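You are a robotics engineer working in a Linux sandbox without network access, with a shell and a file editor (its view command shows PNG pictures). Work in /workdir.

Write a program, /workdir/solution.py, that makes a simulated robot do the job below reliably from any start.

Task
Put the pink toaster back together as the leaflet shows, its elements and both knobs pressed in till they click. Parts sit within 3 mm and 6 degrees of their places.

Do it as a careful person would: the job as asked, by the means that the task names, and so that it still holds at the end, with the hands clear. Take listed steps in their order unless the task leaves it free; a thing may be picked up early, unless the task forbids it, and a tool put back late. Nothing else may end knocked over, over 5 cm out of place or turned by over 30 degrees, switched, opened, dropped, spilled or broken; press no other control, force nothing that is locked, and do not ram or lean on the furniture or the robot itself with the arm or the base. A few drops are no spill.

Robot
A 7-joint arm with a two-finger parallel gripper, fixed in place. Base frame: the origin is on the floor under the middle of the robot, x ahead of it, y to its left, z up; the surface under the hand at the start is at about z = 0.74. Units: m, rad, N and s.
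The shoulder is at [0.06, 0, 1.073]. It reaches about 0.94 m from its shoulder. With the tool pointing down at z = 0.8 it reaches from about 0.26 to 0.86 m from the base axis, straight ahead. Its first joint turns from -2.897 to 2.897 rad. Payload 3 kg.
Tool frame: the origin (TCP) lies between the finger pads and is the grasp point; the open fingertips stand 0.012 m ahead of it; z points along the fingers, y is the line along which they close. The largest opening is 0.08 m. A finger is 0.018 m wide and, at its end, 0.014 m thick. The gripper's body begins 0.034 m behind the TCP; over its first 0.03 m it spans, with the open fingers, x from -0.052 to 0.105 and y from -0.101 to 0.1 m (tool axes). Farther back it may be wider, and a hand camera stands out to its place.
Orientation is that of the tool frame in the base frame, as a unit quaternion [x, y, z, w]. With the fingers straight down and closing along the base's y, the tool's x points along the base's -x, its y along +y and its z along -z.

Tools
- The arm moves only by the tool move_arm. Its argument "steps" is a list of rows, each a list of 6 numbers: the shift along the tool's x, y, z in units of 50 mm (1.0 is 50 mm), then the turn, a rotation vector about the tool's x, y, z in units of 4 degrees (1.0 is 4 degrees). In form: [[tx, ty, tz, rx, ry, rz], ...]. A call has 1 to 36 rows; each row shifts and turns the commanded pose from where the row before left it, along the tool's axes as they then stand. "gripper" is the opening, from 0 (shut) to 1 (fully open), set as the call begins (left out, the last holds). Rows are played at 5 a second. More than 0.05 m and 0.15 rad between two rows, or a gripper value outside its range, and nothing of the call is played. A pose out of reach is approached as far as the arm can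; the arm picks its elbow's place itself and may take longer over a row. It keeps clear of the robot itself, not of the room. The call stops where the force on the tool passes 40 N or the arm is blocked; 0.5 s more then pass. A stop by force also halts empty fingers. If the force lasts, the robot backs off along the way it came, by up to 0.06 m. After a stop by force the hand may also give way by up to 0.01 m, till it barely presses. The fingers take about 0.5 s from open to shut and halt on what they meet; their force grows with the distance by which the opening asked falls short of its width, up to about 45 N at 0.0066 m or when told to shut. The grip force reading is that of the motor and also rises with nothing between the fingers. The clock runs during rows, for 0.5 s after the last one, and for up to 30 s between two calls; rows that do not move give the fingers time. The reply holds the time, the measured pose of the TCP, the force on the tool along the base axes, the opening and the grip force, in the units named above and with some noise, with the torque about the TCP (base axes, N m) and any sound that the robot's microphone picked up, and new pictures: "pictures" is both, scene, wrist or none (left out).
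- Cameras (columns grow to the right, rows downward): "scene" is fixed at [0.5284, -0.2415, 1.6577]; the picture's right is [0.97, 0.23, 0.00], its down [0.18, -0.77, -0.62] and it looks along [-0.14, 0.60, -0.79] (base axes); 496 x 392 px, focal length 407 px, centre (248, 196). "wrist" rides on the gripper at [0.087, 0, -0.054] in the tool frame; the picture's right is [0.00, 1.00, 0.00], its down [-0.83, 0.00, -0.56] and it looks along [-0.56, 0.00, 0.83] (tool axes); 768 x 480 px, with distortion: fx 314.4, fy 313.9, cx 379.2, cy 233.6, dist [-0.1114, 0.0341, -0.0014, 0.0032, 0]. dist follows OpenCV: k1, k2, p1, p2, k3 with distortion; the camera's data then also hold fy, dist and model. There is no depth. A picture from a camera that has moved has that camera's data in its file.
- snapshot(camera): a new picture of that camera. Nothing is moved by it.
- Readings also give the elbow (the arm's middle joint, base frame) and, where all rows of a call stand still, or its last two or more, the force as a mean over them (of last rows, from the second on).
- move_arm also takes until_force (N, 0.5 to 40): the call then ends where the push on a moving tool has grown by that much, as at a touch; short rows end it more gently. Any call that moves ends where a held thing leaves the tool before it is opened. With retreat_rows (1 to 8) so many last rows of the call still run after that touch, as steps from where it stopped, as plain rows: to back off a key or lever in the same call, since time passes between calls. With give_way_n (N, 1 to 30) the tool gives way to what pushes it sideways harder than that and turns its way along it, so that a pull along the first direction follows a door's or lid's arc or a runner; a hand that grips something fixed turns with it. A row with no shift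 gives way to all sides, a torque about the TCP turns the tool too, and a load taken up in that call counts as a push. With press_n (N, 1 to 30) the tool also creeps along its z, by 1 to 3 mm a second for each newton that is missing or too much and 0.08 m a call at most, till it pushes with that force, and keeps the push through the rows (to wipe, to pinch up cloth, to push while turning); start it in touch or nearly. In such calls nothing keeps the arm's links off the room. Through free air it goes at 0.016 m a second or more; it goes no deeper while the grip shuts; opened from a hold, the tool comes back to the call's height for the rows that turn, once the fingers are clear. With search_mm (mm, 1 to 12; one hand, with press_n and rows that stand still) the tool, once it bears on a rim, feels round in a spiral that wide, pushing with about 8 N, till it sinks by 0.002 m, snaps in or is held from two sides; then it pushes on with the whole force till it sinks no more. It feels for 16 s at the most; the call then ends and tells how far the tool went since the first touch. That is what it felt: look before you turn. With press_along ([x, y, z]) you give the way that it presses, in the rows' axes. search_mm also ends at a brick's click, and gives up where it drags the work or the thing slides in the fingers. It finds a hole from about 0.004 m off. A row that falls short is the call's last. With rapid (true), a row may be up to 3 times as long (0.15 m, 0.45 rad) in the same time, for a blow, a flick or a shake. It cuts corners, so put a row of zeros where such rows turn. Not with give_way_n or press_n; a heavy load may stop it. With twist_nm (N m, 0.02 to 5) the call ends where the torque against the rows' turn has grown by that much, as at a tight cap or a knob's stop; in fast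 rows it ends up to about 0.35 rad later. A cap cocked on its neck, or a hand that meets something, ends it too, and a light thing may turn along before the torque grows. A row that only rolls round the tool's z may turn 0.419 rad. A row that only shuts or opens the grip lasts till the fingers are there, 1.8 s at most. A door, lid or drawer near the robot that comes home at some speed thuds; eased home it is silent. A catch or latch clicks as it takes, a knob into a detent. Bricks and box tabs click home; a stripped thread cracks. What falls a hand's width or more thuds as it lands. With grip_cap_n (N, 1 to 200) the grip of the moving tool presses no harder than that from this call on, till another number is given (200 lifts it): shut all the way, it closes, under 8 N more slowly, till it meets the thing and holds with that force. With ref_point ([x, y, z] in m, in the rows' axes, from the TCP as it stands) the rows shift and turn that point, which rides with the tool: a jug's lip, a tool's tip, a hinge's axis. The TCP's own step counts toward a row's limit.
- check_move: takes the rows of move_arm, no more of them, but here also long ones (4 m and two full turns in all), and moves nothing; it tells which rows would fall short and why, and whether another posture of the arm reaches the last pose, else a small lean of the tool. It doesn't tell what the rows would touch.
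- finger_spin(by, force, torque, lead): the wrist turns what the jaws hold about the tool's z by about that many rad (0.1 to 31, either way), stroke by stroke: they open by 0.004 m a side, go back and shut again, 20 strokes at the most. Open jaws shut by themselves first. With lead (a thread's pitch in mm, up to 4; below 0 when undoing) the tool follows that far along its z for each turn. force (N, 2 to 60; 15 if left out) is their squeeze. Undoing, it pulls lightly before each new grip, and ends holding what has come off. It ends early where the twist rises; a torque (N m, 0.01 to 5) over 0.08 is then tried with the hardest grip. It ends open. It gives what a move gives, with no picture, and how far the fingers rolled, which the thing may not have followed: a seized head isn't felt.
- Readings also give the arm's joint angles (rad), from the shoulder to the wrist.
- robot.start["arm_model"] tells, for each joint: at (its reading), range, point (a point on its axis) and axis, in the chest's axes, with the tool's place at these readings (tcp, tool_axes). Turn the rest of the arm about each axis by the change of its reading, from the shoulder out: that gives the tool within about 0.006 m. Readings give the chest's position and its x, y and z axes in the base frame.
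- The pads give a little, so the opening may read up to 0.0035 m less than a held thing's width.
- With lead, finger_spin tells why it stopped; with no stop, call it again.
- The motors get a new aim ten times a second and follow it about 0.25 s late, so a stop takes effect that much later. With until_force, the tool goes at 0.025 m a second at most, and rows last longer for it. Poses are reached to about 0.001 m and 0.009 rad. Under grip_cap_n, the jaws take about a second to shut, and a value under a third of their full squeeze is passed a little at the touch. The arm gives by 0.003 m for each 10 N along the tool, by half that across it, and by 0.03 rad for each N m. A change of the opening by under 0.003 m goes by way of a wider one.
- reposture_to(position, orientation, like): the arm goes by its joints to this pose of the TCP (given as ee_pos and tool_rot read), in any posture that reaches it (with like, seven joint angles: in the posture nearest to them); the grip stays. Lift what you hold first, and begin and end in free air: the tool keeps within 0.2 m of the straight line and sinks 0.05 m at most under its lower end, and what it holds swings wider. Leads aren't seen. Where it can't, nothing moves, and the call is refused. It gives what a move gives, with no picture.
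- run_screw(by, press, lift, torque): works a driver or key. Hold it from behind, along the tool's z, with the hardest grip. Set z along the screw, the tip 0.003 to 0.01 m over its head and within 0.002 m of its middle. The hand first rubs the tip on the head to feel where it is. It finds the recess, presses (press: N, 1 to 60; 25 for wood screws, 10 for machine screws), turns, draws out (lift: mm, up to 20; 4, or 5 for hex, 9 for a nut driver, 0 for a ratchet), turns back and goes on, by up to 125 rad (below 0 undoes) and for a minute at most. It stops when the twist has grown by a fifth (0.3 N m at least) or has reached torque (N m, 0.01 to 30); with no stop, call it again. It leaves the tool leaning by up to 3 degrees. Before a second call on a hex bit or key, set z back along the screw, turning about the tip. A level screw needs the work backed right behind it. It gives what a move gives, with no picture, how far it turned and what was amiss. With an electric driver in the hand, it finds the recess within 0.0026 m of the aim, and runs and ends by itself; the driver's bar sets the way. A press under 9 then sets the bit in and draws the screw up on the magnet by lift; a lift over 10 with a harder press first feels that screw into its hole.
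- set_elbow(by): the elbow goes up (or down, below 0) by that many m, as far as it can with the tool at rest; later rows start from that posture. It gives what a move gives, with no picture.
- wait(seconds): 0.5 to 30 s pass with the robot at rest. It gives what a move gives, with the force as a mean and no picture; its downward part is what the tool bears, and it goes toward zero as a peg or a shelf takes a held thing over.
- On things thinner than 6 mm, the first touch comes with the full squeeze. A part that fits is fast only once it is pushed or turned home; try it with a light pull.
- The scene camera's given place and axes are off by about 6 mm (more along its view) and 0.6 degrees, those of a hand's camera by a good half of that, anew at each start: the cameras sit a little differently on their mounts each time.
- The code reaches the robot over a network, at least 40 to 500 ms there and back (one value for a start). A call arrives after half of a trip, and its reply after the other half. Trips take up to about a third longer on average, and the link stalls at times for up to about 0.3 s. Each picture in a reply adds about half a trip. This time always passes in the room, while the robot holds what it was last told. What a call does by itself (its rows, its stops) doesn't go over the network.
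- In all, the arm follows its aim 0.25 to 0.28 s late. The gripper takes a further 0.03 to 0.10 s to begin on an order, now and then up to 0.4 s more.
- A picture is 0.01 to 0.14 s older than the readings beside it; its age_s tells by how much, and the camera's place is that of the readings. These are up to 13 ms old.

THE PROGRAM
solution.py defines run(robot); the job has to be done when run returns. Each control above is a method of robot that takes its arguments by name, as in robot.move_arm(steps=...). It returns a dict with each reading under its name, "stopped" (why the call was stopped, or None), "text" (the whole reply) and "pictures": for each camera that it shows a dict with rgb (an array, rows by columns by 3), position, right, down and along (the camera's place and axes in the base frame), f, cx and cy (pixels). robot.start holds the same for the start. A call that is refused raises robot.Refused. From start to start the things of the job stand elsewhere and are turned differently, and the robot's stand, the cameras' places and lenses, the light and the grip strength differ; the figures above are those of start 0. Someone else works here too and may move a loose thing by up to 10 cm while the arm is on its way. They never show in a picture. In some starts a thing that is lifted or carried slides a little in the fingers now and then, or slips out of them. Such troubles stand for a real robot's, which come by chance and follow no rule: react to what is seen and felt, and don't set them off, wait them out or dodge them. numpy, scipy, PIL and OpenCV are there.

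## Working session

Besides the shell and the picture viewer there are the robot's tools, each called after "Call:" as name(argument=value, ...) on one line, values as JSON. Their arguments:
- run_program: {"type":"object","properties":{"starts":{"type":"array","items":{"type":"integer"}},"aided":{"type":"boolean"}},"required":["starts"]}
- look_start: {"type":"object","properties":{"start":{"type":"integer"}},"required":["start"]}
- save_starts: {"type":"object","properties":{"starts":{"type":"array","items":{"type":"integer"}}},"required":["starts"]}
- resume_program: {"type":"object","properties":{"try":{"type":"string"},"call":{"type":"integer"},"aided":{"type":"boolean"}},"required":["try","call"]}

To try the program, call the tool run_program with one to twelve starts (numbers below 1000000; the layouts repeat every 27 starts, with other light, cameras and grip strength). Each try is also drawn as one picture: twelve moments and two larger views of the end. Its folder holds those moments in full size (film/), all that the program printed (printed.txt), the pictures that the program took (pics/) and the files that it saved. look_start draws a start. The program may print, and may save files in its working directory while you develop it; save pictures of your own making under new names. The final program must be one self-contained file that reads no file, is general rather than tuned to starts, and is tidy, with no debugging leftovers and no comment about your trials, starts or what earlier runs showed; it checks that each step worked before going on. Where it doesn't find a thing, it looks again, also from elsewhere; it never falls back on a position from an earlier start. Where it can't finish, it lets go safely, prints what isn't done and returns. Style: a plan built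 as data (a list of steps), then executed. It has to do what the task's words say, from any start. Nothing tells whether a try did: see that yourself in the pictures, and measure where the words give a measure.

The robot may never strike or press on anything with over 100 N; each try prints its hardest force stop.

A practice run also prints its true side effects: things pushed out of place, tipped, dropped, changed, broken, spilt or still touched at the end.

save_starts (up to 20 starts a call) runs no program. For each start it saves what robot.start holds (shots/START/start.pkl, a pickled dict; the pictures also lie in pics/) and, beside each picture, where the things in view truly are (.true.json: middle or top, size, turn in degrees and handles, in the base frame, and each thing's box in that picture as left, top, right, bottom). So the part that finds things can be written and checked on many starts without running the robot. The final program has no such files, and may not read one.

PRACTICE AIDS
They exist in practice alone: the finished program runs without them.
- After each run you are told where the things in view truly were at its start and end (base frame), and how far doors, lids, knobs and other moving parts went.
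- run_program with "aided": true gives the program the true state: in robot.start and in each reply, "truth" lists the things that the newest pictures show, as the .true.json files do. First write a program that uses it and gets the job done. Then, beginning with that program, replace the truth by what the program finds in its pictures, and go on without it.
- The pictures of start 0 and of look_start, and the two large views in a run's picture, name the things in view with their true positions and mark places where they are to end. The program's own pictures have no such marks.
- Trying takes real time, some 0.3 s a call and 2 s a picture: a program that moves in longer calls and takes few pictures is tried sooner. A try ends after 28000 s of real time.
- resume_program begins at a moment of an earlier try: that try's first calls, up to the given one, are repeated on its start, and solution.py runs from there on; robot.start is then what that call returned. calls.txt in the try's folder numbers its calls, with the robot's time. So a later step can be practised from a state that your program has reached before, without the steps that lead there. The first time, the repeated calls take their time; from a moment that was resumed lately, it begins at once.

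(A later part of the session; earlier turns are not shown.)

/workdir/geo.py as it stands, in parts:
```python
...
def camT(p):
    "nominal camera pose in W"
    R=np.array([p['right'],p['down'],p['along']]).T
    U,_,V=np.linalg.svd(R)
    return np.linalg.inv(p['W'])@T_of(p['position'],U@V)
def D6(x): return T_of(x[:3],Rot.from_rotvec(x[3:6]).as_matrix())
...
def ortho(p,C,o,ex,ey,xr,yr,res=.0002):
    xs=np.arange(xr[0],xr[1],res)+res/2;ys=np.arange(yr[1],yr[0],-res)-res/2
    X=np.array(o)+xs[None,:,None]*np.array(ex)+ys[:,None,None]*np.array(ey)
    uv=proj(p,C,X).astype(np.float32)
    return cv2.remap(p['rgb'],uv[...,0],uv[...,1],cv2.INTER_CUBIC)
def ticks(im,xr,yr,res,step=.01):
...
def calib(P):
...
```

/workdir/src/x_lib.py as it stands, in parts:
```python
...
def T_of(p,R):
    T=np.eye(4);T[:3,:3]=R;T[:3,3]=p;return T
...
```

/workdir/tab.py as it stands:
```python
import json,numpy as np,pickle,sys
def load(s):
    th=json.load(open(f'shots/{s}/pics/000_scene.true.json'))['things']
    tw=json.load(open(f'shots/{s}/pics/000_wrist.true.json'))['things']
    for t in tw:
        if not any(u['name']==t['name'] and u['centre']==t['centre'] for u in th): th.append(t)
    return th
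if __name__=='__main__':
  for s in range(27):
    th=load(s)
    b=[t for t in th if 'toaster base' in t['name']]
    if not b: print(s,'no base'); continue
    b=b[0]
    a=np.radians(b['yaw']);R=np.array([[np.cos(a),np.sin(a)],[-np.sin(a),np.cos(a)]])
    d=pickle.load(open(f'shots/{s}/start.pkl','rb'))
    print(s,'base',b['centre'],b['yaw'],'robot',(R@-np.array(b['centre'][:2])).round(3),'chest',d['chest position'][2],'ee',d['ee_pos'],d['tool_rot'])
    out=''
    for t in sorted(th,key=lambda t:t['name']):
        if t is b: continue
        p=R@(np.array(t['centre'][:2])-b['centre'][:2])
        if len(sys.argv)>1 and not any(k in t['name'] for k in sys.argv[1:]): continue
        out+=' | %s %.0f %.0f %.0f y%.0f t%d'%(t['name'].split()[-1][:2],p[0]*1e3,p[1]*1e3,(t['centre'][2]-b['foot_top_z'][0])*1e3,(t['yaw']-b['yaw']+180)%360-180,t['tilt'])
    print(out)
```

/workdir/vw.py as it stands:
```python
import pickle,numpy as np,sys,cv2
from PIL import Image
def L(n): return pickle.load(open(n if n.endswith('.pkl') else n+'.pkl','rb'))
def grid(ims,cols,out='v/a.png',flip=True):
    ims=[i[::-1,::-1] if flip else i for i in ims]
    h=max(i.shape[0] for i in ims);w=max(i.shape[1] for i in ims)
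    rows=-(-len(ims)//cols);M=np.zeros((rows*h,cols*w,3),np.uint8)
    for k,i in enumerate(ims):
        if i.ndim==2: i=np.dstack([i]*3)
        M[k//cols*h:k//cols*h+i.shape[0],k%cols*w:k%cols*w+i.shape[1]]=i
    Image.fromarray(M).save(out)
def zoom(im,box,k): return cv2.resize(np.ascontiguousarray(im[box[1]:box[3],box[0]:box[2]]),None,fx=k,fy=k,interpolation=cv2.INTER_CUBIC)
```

Call:
run_program(starts=[2], aided=true)

```text
start 2: the program ran to its end; ended at 248 s after 73 calls; force stops 0; side effects: none; picture: runs/005_start2/film.png
truly, at the start (base frame, m): copper spring middle [0.614, 0.391, 0.767], turned 87.0 degrees; copper spring middle [0.445, 0.263, 0.767], turned 38.0 degrees; bread carriage middle [0.475, -0.082, 0.773], turned -90.0 degrees; wire guard middle [0.615, -0.11, 0.79], turned 0.0 degrees; wire guard middle [0.615, -0.18, 0.79], turned 0.0 degrees; pink toaster shell middle [0.633, 0.545, 0.817], turned -90.0 degrees; crumb tray middle [0.495, 0.567, 0.762], turned 0.0 degrees; heating element middle [0.615, 0.043, 0.801], turned 0.0 degrees; heating element middle [0.615, 0.0, 0.801], turned 0.0 degrees; heating element middle [0.615, -0.043, 0.801], turned 0.0 degrees; red lever knob middle [0.429, 0.358, 0.762], turned -172.0 degrees; cream dial middle [0.499, 0.082, 0.761], turned 74.0 degrees; toaster parts board middle [0.562, 0.225, 0.754], turned -90.0 degrees; toaster base middle [0.62, 0.233, 0.81], turned -90.0 degrees; toaster leaflet middle [0.815, -0.085, 0.873], turned -90.0 degrees
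truly, at the end (base frame, m): copper spring middle [0.614, 0.391, 0.767], turned 87.0 degrees; copper spring middle [0.445, 0.263, 0.767], turned 38.0 degrees; bread carriage middle [0.475, -0.082, 0.773], turned -90.0 degrees; wire guard middle [0.615, -0.11, 0.79], turned 0.0 degrees; wire guard middle [0.615, -0.18, 0.79], turned 0.0 degrees; pink toaster shell middle [0.633, 0.545, 0.817], turned -90.0 degrees; crumb tray middle [0.495, 0.567, 0.762], turned 0.0 degrees; heating element middle [0.615, 0.043, 0.801], turned 0.0 degrees; heating element middle [0.615, 0.0, 0.801], turned 0.0 degrees; heating element middle [0.615, -0.043, 0.801], turned 0.0 degrees; red lever knob middle [0.429, 0.358, 0.762], turned -172.0 degrees; cream dial middle [0.499, 0.082, 0.761], turned 74.0 degrees; toaster base middle [0.62, 0.233, 0.81], turned -90.0 degrees; toaster parts board middle [0.562, 0.225, 0.754], turned -90.0 degrees
: [0.615, 0.043, 0.801], 'size': [0.14, 0.003, 0.099], 'yaw': 0.0, 'tilt': 3, 'foot_top_z': [0.752, 0.851]}, {'name': 'heating element', 'centre': [0.615, 0.0, 0.801], 'size': [0.14, 0.003, 0.099], 'yaw': 0.0, 'tilt': 3, 'foot_top_z': [0.752, 0.851]}, {'name': 'heating element', 'centre': [0.615, -0.043, 0.801], 'size': [0.14, 0.003, 0.099], 'yaw': 0.0, 'tilt': 3, 'foot_top_z': [0.752, 0.851]}, {'name': 'red lever knob', 'centre': [0.429, 0.358, 0.762], 'size': [0.026, 0.026, 0.02], 'yaw': -172.0, 'tilt': 0, 'foot_top_z': [0.752, 0.772]}, {'name': 'cream dial', 'centre': [0.499, 0.082, 0.761], 'size': [0.034, 0.034, 0.018], 'yaw': 74.0, 'tilt': 0, 'foot_top_z': [0.752, 0.77]}, {'name': 'toaster base', 'centre': [0.62, 0.233, 0.81], 'size': [0.275, 0.146, 0.116], 'yaw': -90.0, 'tilt': 0, 'foot_top_z': [0.752, 0.868]}, {'name': 'toaster parts board',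 'centre': [0.562, 0.225, 0.754], 'size': [0.88, 0.29, 0.028], 'yaw': -90.0, 'tilt': 0, 'foot_top_z': [0.74, 0.768]}, {'name': 'toaster leaflet', 'centre': [0.815, -0.085, 0.873], 'size': [0.42, 0.193, 0.265], 'yaw': -90.0, 'tilt': 0, 'foot_top_z': [0.74, 1.005]}], 'pictures': {}}
go err [ 0.9 -0.5 -0.6] [-0.09  0.2  -0.15] at [430.9  -8.5 124.6] F [0.3, -0.8, -0.6] w 0.0798 t 91.4 
go err [-0.6 -0.9  2.4] [ 0.23 -0.14  0.21] at [379.4 -62.7 123.3] F [0.0, 0.0, -0.3] w 0.0798 t 100.9 
go err [-1.5  0.6 -0. ] [-0.07 -0.47  0.  ] at [341.5  30.7 124.7] F [0.0, -0.6, -0.4] w 0.0798 t 111.4 
go err [-1.2  0.3 -2.3] [0.24 0.36 0.04] at [ 358.8 -117.9  105.1] F [-0.3, -0.3, 0.3] w 0.0798 t 124.5 
go err [3.2 0.4 0.1] [-0.36  0.04 -0.23] at [ 363.2 -175.2   87.2] F [-0.6, 0.4, 0.9] w 0.0798 t 135.5 
go err [-2.  -0.6 -0. ] [ 0.09 -0.17  0.09] at [ 395.1 -184.1  102.3] F [-0.6, 0.8, 0.3] w 0.0798 t 146.4 
go err [ 0.7 -1.3 -0.4] [-0.06 -0.02  0.05] at [139.2 -25.  139.8] F [-0.7, 0.4, -0.1] w 0.0798 t 165.2 
go err [1.6 2.1 1.2] [-0.26  0.2   0.16] at [ 21.6 -91.   84.2] F [0.0, -0.5, -0.2] w 0.0798 t 178.2 
go err [-1.6 -2.   0.6] [ 0.23 -0.24  0.08] at [ 98.4 -26.8 151.5] F [0.2, -0.2, 0.1] w 0.0798 t 189.3 
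go err [-0.6  1.9  1.8] [-0.08  0.37 -0.31] at [-125.6 -185.5   66.9] F [0.0, 0.1, 1.2] w 0.0798 t 208.1 
go err [ 0.7 -0.3 -1.7] [-0.22 -0.28 -0.35] at [-258.4 -162.4   82.8] F [0.9, -0.7, -0.3] w 0.0798 t 223.8 
go err [0.1 0.3 1.9] [0.15 0.02 0.34] at [-286.6 -143.3   79.3] F [0.3, 0.2, 0.6] w 0.0798 t 235.2 
go err [-0.8 -1.3 -1.9] [0.25 0.26 0.04] at [-311.4    7.9  206.3] F [-0.4, 1.1, 0.3] w 0.0798 t 247.7
```

```bash
cd /workdir; D=$(ls -d runs/*|tail -1); echo $D; head -72 $D/printed.txt | cut -c1-400; python3 - <<'E'
from vw import *
D='runs/005_start2/'
grid([L(D+n)['rgb'] for n in ['g1','g2','g3','c1','c2','c3']],2,'v/b.png')
grid([L(D+n)['rgb'] for n in ['e1','b1','b2','k1','t1','t2']],2,'v/c.png')
E
```

```text
runs/005_start2
go err [ 1.2 -1.2 -0.2] [0. 0. 0.] at [   1.2 -101.2  199.8] F [-0.2, -0.1, 0.8] w 0.0798 t 2.5 
go err [-0.8 -0.   0.5] [0. 0. 0.] at [  -0.8 -100.   200.5] F [0.5, 0.0, -0.3] w 0.0798 t 4.5 
go err [-0.   1.4 -0.5] [0. 0. 0.] at [ -0.  -98.6 199.5] F [0.6, 0.1, 0.0] w 0.0798 t 5.6 
go err [ 0.4 -0.3  0.7] [0. 0. 0.] at [   0.4 -100.3  200.7] F [0.0, -0.4, -0.2] w 0.0798 t 6.8 
raw [0, 0, 0, 0, 0, 0] 1 [   0.4 -100.2  200.7] [0. 0. 0.] [-0.2, 0.1, 0.5]
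raw [0, 0, 0, 0, 0, 0] 1 [   0.4 -100.2  200.7] [0. 0. 0.] [-0.5, 0.1, -0.3]
raw [0, 0, 0, 0, 0, 0] 1 [   0.4 -100.2  200.7] [0. 0. 0.] [-0.8, 0.0, -0.6]
raw [0.006, 0, 0, 0, 0, 0] 1 [  -0.4 -101.1  200.6] [0. 0. 0.] [0.3, 0.8, 0.1]
raw [0.006, 0, 0, 0, 0, 0] 1 [  -0.3 -101.1  200.6] [0. 0. 0.] [0.2, 0.0, 0.1]
raw [0.006, 0, 0, 0, 0, 0] 1 [  -0.3 -101.1  200.6] [0. 0. 0.] [0.6, 0.3, 0.7]
raw [0.006, 0, 0, 0, 0, 0] 1 [  -0.3 -101.1  200.6] [0. 0. 0.] [0.4, 0.1, 0.1]
raw [0.006, 0, 0, 0, 0, 0] 1 [  -0.3 -101.6  200.5] [0. 0. 0.] [0.8, 0.7, 0.6]
raw [0.006, 0, 0, 0, 0, 0] 1 [-1.000e-01 -1.016e+02  2.004e+02] [0. 0. 0.] [-0.2, 0.3, -0.4]
raw [-0.006, 0, 0, 0, 0, 0] 1 [-1.000e-01 -1.016e+02  2.004e+02] [0. 0. 0.] [0.4, -0.9, 0.8]
raw [-0.006, 0, 0, 0, 0, 0] 1 [-1.000e-01 -1.016e+02  2.004e+02] [0. 0. 0.] [0.2, 0.2, 0.7]
raw [-0.006, 0, 0, 0, 0, 0] 1 [-1.000e-01 -1.016e+02  2.004e+02] [0. 0. 0.] [-0.1, 0.3, -0.1]
raw [-0.006, 0, 0, 0, 0, 0] 1 [-1.000e-01 -1.016e+02  2.004e+02] [0. 0. 0.] [-0.6, -0.9, 0.3]
raw [-0.006, 0, 0, 0, 0, 0] 1 [  -1.1 -101.2  200.1] [0. 0. 0.] [-0.1, -0.2, 0.2]
raw [-0.006, 0, 0, 0, 0, 0] 1 [  -0.4 -100.2  200.3] [0. 0. 0.] [0.1, 0.2, -0.6]
raw [0, 0.01, 0, 0, 0, 0] 1 [  -0.5 -100.2  200.3] [0. 0. 0.] [0.1, 0.0, -0.7]
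raw [0, 0.01, 0, 0, 0, 0] 1 [ -1.1 -99.5 200.3] [0. 0. 0.] [0.0, 0.4, 0.0]
raw [0, 0.01, 0, 0, 0, 0] 1 [  -1.9 -100.7  200.3] [0. 0. 0.] [1.0, -0.6, -0.4]
raw [0, 0.01, 0, 0, 0, 0] 1 [  -2.5 -100.1  200.2] [0. 0. 0.] [0.0, 0.2, -0.1]
raw [0, -0.01, 0, 0, 0, 0] 1 [  -1.6 -100.6  200.1] [0. 0. 0.] [-0.8, 0.3, -0.1]
raw [0, -0.01, 0, 0, 0, 0] 1 [ -1.3 -99.7 200.4] [0. 0. 0.] [0.4, 0.4, 0.5]
raw [0, -0.01, 0, 0, 0, 0] 1 [ -1.2 -99.7 200.3] [0. 0. 0.] [-0.7, -0.6, -0.9]
raw [0, -0.01, 0, 0, 0, 0] 1 [-1.000e-01 -1.002e+02  2.004e+02] [0. 0. 0.] [0.4, -0.1, -0.2]
raw [0, 0, 0, 0, 0, 0.05] 1 [-2.000e-01 -1.002e+02  2.004e+02] [0. 0. 0.] [0.8, 0.2, -0.3]
raw [0, 0, 0, 0, 0, 0.05] 1 [-2.000e-01 -1.002e+02  2.004e+02] [ 0.    0.   -0.46] [0.4, -0.3, -0.1]
raw [0, 0, 0, 0, 0, 0.05] 1 [-2.000e-01 -1.002e+02  2.004e+02] [ 0.    0.   -0.46] [0.0, -0.2, 0.7]
raw [0, 0, 0, 0, 0, 0.05] 1 [-2.000e-01 -1.002e+02  2.004e+02] [ 0.    0.   -0.46] [0.2, 0.9, -0.2]
raw [0, 0, 0, 0, 0, -0.05] 1 [-2.000e-01 -1.002e+02  2.004e+02] [ 0.    0.   -0.46] [-0.8, -0.7, -0.3]
raw [0, 0, 0, 0, 0, -0.05] 1 [-2.000e-01 -1.002e+02  2.004e+02] [ 0.    0.   -0.46] [0.3, 0.1, -0.2]
raw [0, 0, 0, 0, 0, -0.05] 1 [-2.000e-01 -1.002e+02  2.004e+02] [ 0.    0.   -0.46] [0.2, -0.7, 0.8]
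raw [0, 0, 0, 0, 0, -0.05] 1 [-2.000e-01 -1.002e+02  2.004e+02] [0. 0. 0.] [-0.6, 0.6, 0.5]
raw [0, 0, 0.2, 0, 0, 0] 1 [  -0.2 -100.   190.4] [0. 0. 0.] [0.0, -0.1, -0.2]
raw [0, 0, 0.2, 0, 0, 0] 1 [  -0.9 -100.6  181.7] [0. 0. 0.] [-0.1, -0.4, -0.1]
raw [0, 0, 0.2, 0, 0, 0] 1 [  -0.7 -100.7  171.2] [0. 0. 0.] [0.3, -0.7, 0.5]
raw [0, 0, 0.2, 0, 0, 0] 1 [ -0.3 -99.6 161.1] [0. 0. 0.] [-0.6, -0.4, 0.3]
raw [0, 0, -0.04, 0, 0, 0] 5 [-1.000e-01 -1.009e+02  1.709e+02] [0. 0. 0.] [0.0, -0.5, 0.0]
raw [0, 0, -0.04, 0, 0, 0] 5 [  0.4 -99.8 180.9] [0. 0. 0.] [0.4, -0.2, -0.7]
raw [0, 0, -0.04, 0, 0, 0] 5 [ 1.000e-01 -1.000e+02  1.905e+02] [0. 0. 0.] [0.6, 0.2, 0.0]
raw [0, 0, -0.04, 0, 0, 0] 5 [  -0.8 -100.9  201.2] [0. 0. 0.] [-0.3, 0.4, 0.3]
raw [0, 0, 0.04, 0, 0, 0] 20 [  -0.3 -100.3  160.2] [0. 0. 0.] [-0.4, -0.7, -0.7]
raw [0, 0, -0.04, 0, 0, 0] 20 [  -0.9 -100.   200.4] [0. 0. 0.] [0.9, 0.8, 0.3]
raw [0, 0, 0, 0, 0, 0] 20 [  -0.8 -100.   200.3] [0. 0. 0.] [0.0, 0.1, -0.6]
time_s: 69.6
ee_pos: [0.52, 0.2338, 0.9523]
tool_rot: [0.0, 1.0, 0.0, 0.0]
contact_force: [0.0, 0.1, -0.6]
mean force: [-0.05, 0.1, 0.01]
torque: [0.0, 0.02, -0.02]
gripper_width: 0.0798
grip_force: 0.1
joint angles: [0.269, 0.073, 0.202, 2.316, -0.021, 0.756, 0.485]
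elbow: [0.1505, 0.0451, 1.3829]
joints allow a turn about the tool's z of: [1.571, -4.014]
chest position: [-0.0, -0.0, 1.0732]
chest axes: [[1.0, 0.0, 0.0], [0.0, 1.0, 0.0], [0.0, 0.0, 1.0]]
{'stopped': None, 'text': 'would fall short: row 2 (row 2: the arm is stretched; short by 0.692 m and 0.0 rad; no clear posture reaches the last pose from here)', 'would fall short': 'row 2 (row 2: the arm is stretched; short by 0.692 m and 0.0 rad; no clear posture reaches the last pose from here)', 'truth': [{'name': 'copper spring', 'centre': [0.614, 0.391, 0.767], 'size': [0.015, 0.015, 0.03],
go err [ 0.9 -0.5 -0.6] [-0.09  0.2  -0.15] at [430.9  -8.5 124.6] F [0.3, -0.8, -0.6] w 0.0798 t 91.4 
go err [-0.6 -0.9  2.4] [ 0.23 -0.14  0.21] at [379.4 -62.7 123.3] F [0.0, 0.0, -0.3] w 0.0798 t 100.9 
go err [-1.5  0.6 -0. ] [-0.07 -0.47  0.  ] at [341.5  30.7 124.7] F [0.0, -0.6, -0.4] w 0.0798 t 111.4 
go err [-1.2  0.3 -2.3] [0.24 0.36 0.04] at [ 358.8 -117.9  105.1] F [-0.3, -0.3, 0.3] w 0.0798 t 124.5 
go err [3.2 0.4 0.1] [-0.36  0.04 -0.23] at [ 363.2 -175.2   87.2] F [-0.6, 0.4, 0.9] w 0.0798 t 135.5 
go err [-2.  -0.6 -0. ] [ 0.09 -0.17  0.09] at [ 395.1 -184.1  102.3] F [-0.6, 0.8, 0.3] w 0.0798 t 146.4 
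go err [ 0.7 -1.3 -0.4] [-0.06 -0.02  0.05] at [139.2 -25.  139.8] F [-0.7, 0.4, -0.1] w 0.0798 t 165.2 
go err [1.6 2.1 1.2] [-0.26  0.2   0.16] at [ 21.6 -91.   84.2] F [0.0, -0.5, -0.2] w 0.0798 t 178.2 
go err [-1.6 -2.   0.6] [ 0.23 -0.24  0.08] at [ 98.4 -26.8 151.5] F [0.2, -0.2, 0.1] w 0.0798 t 189.3 
go err [-0.6  1.9  1.8] [-0.08  0.37 -0.31] at [-125.6 -185.5   66.9] F [0.0, 0.1, 1.2] w 0.0798 t 208.1 
go err [ 0.7 -0.3 -1.7] [-0.22 -0.28 -0.35] at [-258.4 -162.4   82.8] F [0.9, -0.7, -0.3] w 0.0798 t 223.8 
go err [0.1 0.3 1.9] [0.15 0.02 0.34] at [-286.6 -143.3   79.3] F [0.3, 0.2, 0.6] w 0.0798 t 235.2 
```

View /workdir/v/b.png

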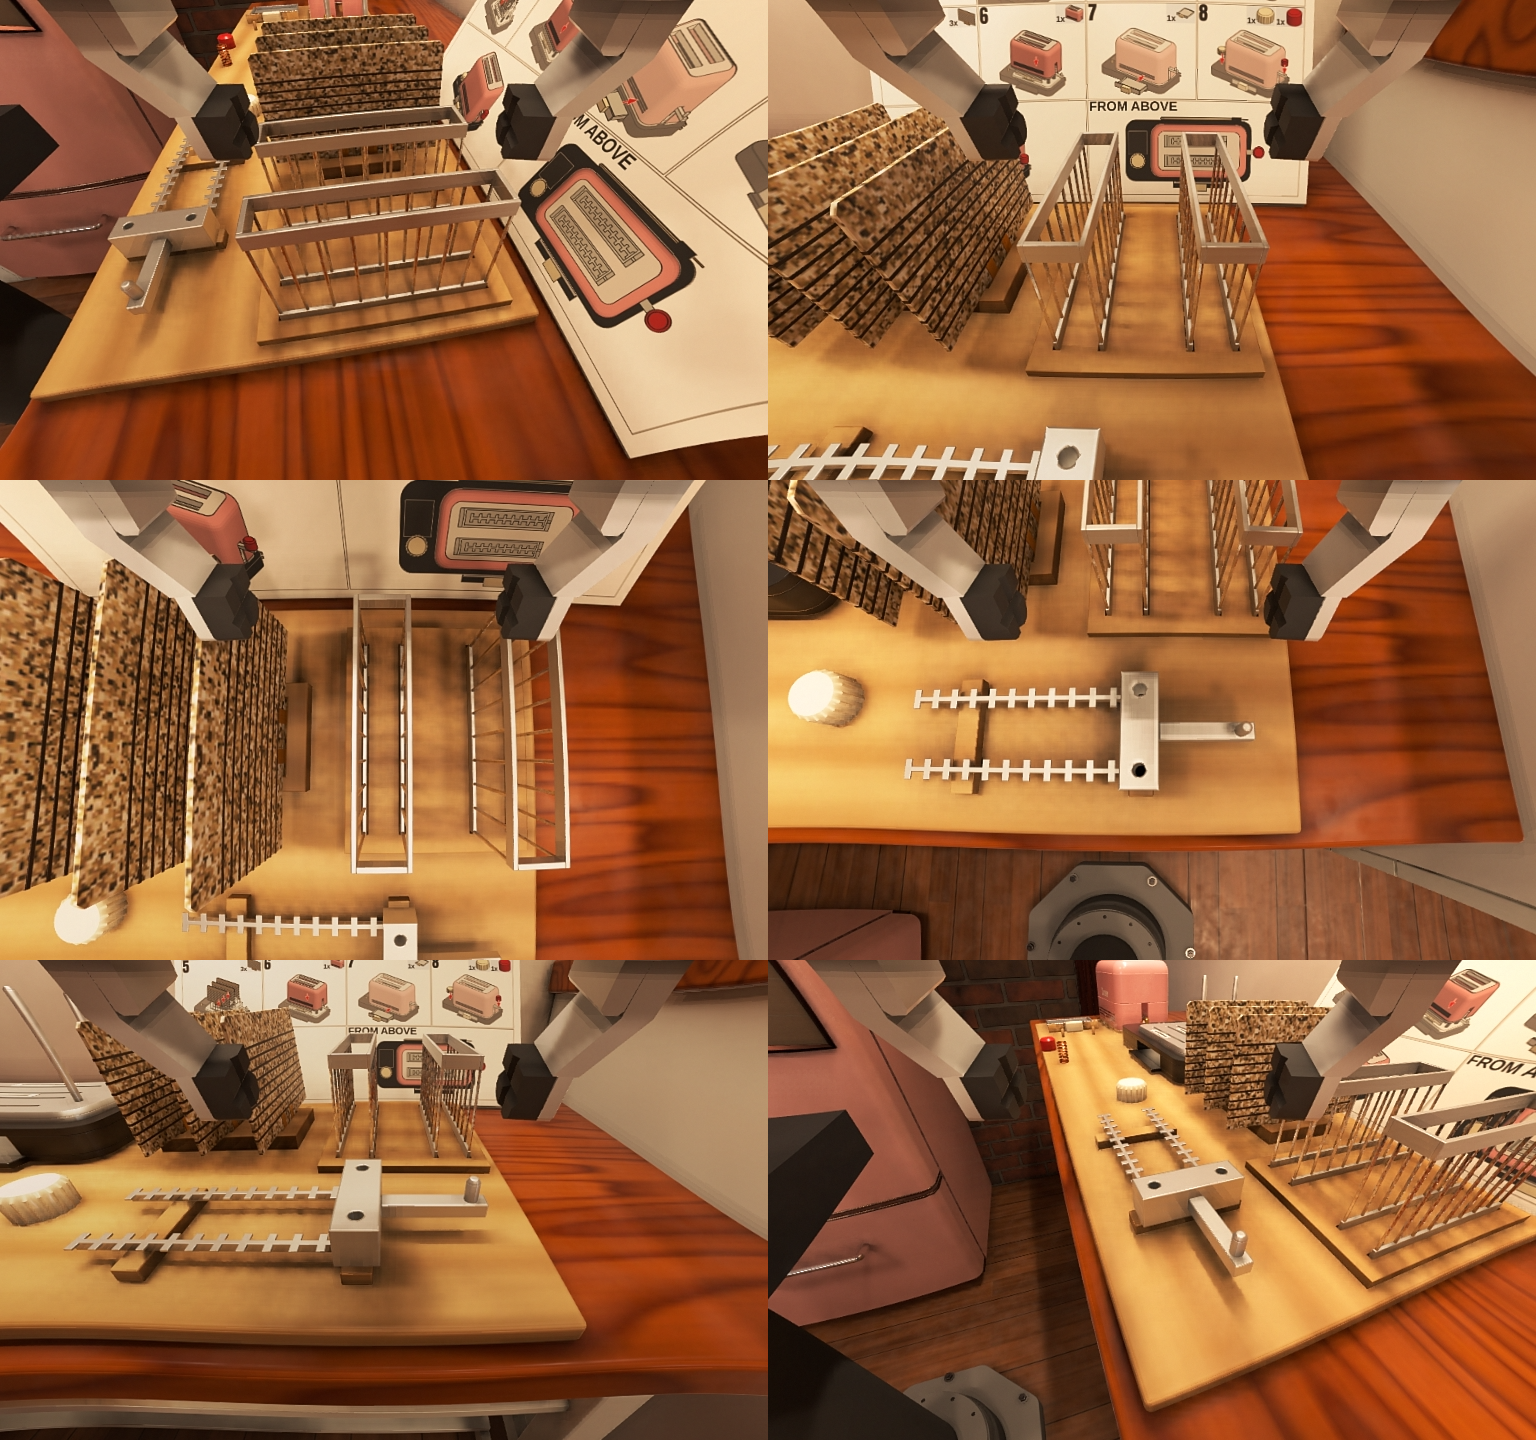

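View /workdir/v/c.png

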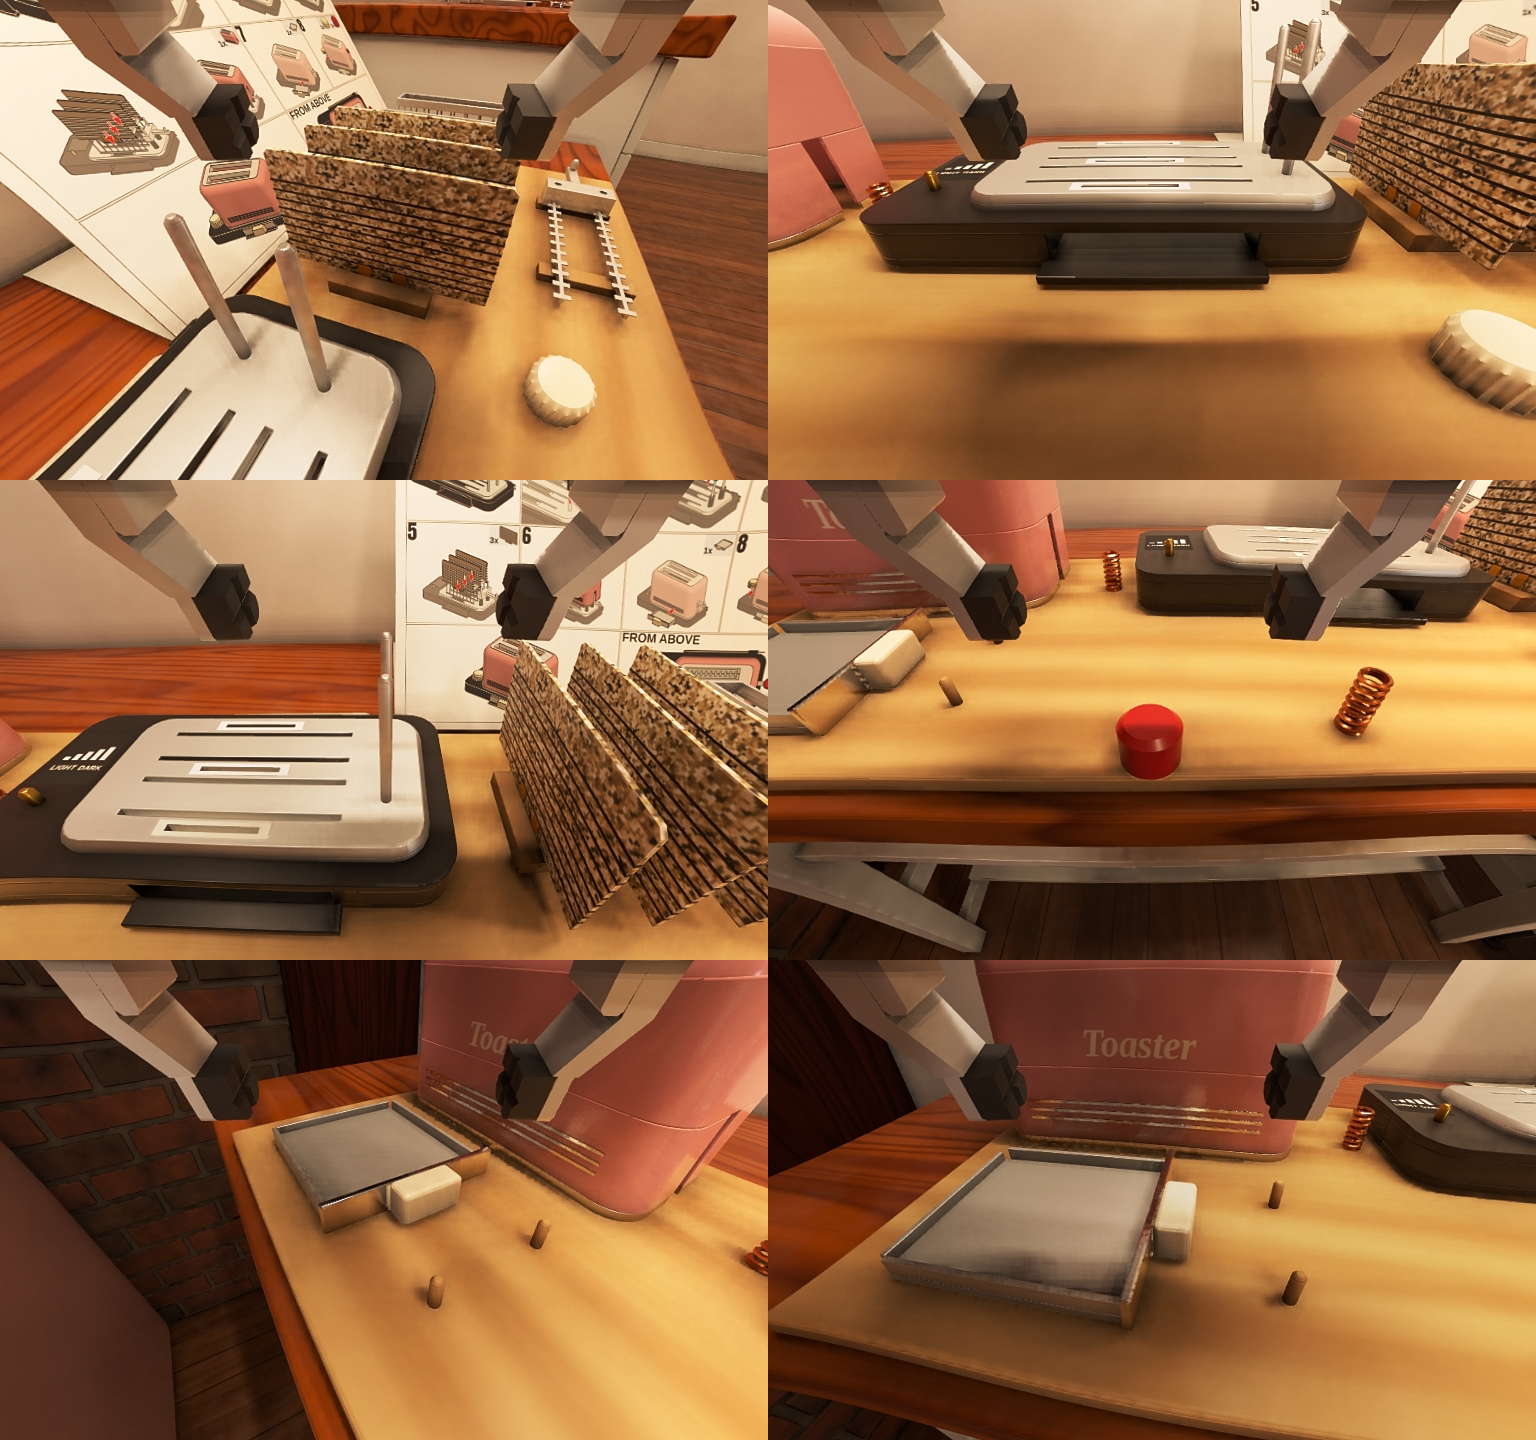

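```bash
cd /workdir
python3 - <<'E'
from geo import *
P={f.split('/')[-1][:-4]:L(f) for f in sorted(glob.glob('runs/00[45]_start2/*.pkl'))}
x=calib([p for n,p in P.items() if n not in('leaf1','leaf3','leaf4')]);np.save('cal2.npy',x)
E
cat > m1.py <<'E'
from geo import *
x=np.load('cal2.npy')
P={f.split('/')[-1][:-4]:L(f) for f in sorted(glob.glob('runs/00[45]_start2/*.pkl'))}
C={n:T_of([0,-.0074,0],np.eye(3))@camT(p)@D6(x) for n,p in P.items()}
AX={'z':([0,0,1],[1,0,0],[0,1,0]),'y':([0,1,0],[1,0,0],[0,0,1]),'x':([1,0,0],[0,1,0],[0,0,1])}
def O(n,ax,v,xr,yr,res=.2,t=True):
    a=AX[ax];xr=np.array(xr)/1e3;yr=np.array(yr)/1e3
    im=ortho(P[n],C[n],np.array(a[0])*v/1e3,a[1],a[2],xr,yr,res/1e3)
    return ticks(im,xr,yr,res/1e3) if t else im
def sweep(names,ax,xr,yr,vs):
    out=[];vs=np.arange(*vs,.25)
    for z in vs:
        G=[cv2.cvtColor(O(n,ax,z,xr,yr,.5,False),7).astype(float) for n in names]
        G=[g-cv2.GaussianBlur(g,(0,0),4) for g in G];G=[g/g.std() for g in G]
        out.append(np.mean([(G[i]*G[j]).mean() for i in range(len(G)) for j in range(i)]))
    i=np.argmax(out);return float(vs[i]),round(float(out[i]),2)
E
python3 - <<'E'
from m1 import *
print('block top',sweep(['c1','c2','c3','ca'],'z',(345,367),(-182,-122),(10,40)))
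print('arms',sweep(['c1','c2','ca'],'z',(270,335),(-182,-122),(0,30)))
print('lever',sweep(['c1','c2','c3','ca'],'z',(372,400),(-160,-144),(10,40)))
print('board',sweep(['base','base2','base3','base4'],'z',(-100,100),(-130,-90),(-10,10)))
print('gtop',sweep(['g1','g2','g3','gu'],'z',(395,431),(-80,20),(60,90)))
print('holder',sweep(['g1','g2','g3','gu'],'z',(320,440),(-90,-70),(-5,15)))
print('shelltop',sweep(['shell','shell2','s1'],'z',(-400,-230),(-35,45),(110,140)))
print('handle',sweep(['t1','t2','tray','shell2'],'z',(-288,-265),(-155,-110),(10,30)))
grid([O('c1','z',24,(205,425),(-192,-112),.15),O('c2','y',-183.5,(205,425),(-5,45),.15),O('b1','y',-65,(-110,110),(-5,45),.15)],1,flip=False)
E
```

```text
9296 14.605006000717726 14.760985810669165 [-3.73  2.12  3.03 -3.89  2.16 -1.04] [0.03 0.03 0.03 0.1  0.1  0.06]
block top (27.5, 0.75)
arms (12.75, 0.79)
lever (21.25, 0.78)
board (-0.25, 0.16)
gtop (75.5, 0.4)
holder (5.25, 0.19)
shelltop (130.0, 0.35)
handle (19.0, 0.6)
```

View /workdir/v/a.png

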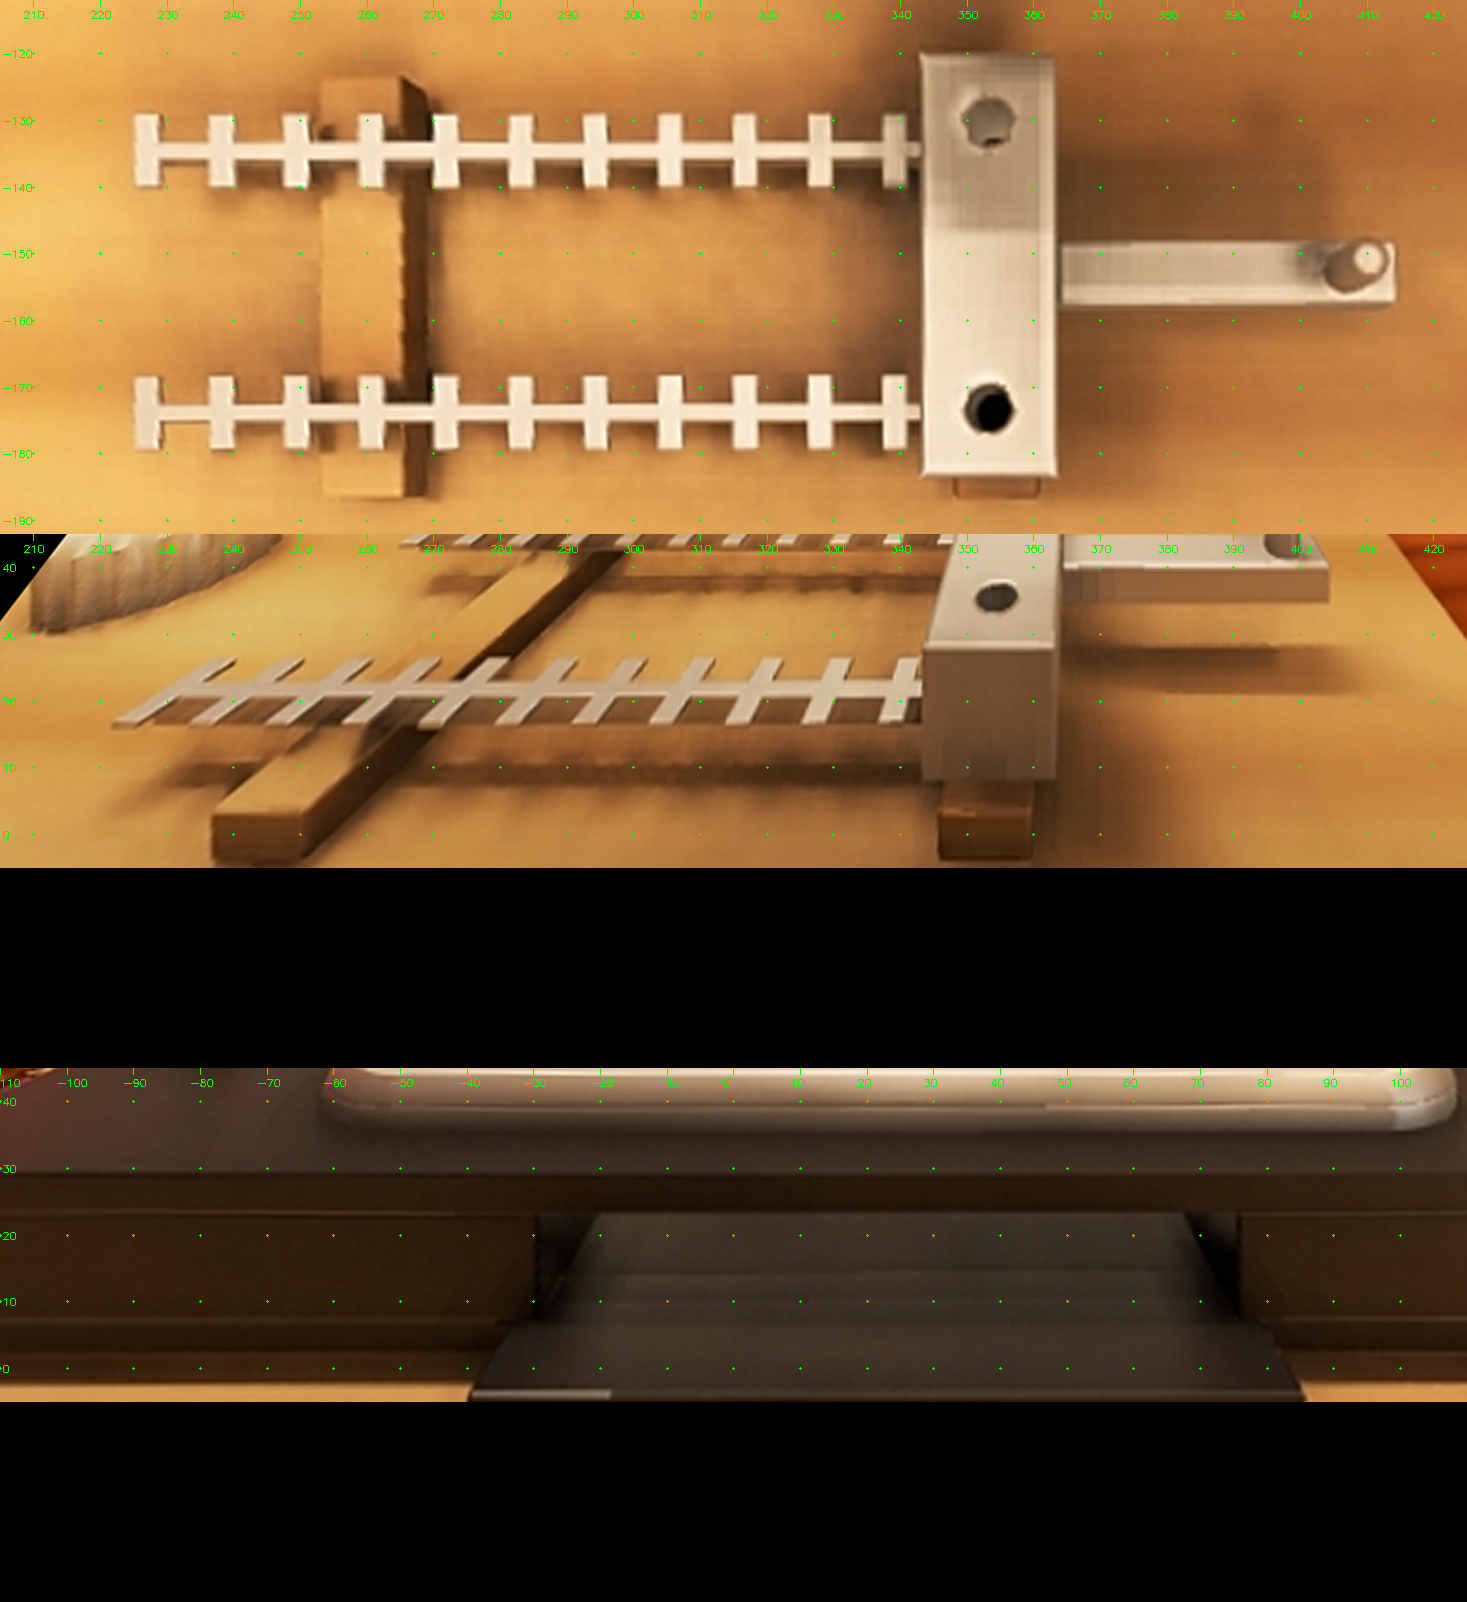

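```bash
cd /workdir; python3 - <<'E'
from m1 import *
a=np.hstack([O('g3','z',76,(322,364),(-85,60),.2),O('g2','y',-74.5,(325,432),(-10,135),.2),O('g1','x',426.5,(-85,60),(-10,135),.2)])
b=np.hstack([O('e1','x',190,(-90,66),(-10,110),.2),O('tray','z',14,(-405,-260),(-192,-72),.2)])
c=O('s1','z',130,(-425,-200),(-55,65),.2)
im=np.zeros((725+600,1505,3),np.uint8);im[:725,:a.shape[1]]=a[:725];im[725:,:b.shape[1]]=b[:600]
grid([im],1,flip=False);grid([c],1,'v/b.png',flip=False)
print('shaft top',sweep(['base','base2','base3','base4','shell2'],'z',(-113,-101),(-29,-17),(32,55)))
print('rod top',sweep(['base','base3','base4','e1','el'],'z',(95,108),(-27,-15),(105,122)))
E
```

```text
shaft top (40.5, 0.75)
rod top (115.25, 0.23)
```

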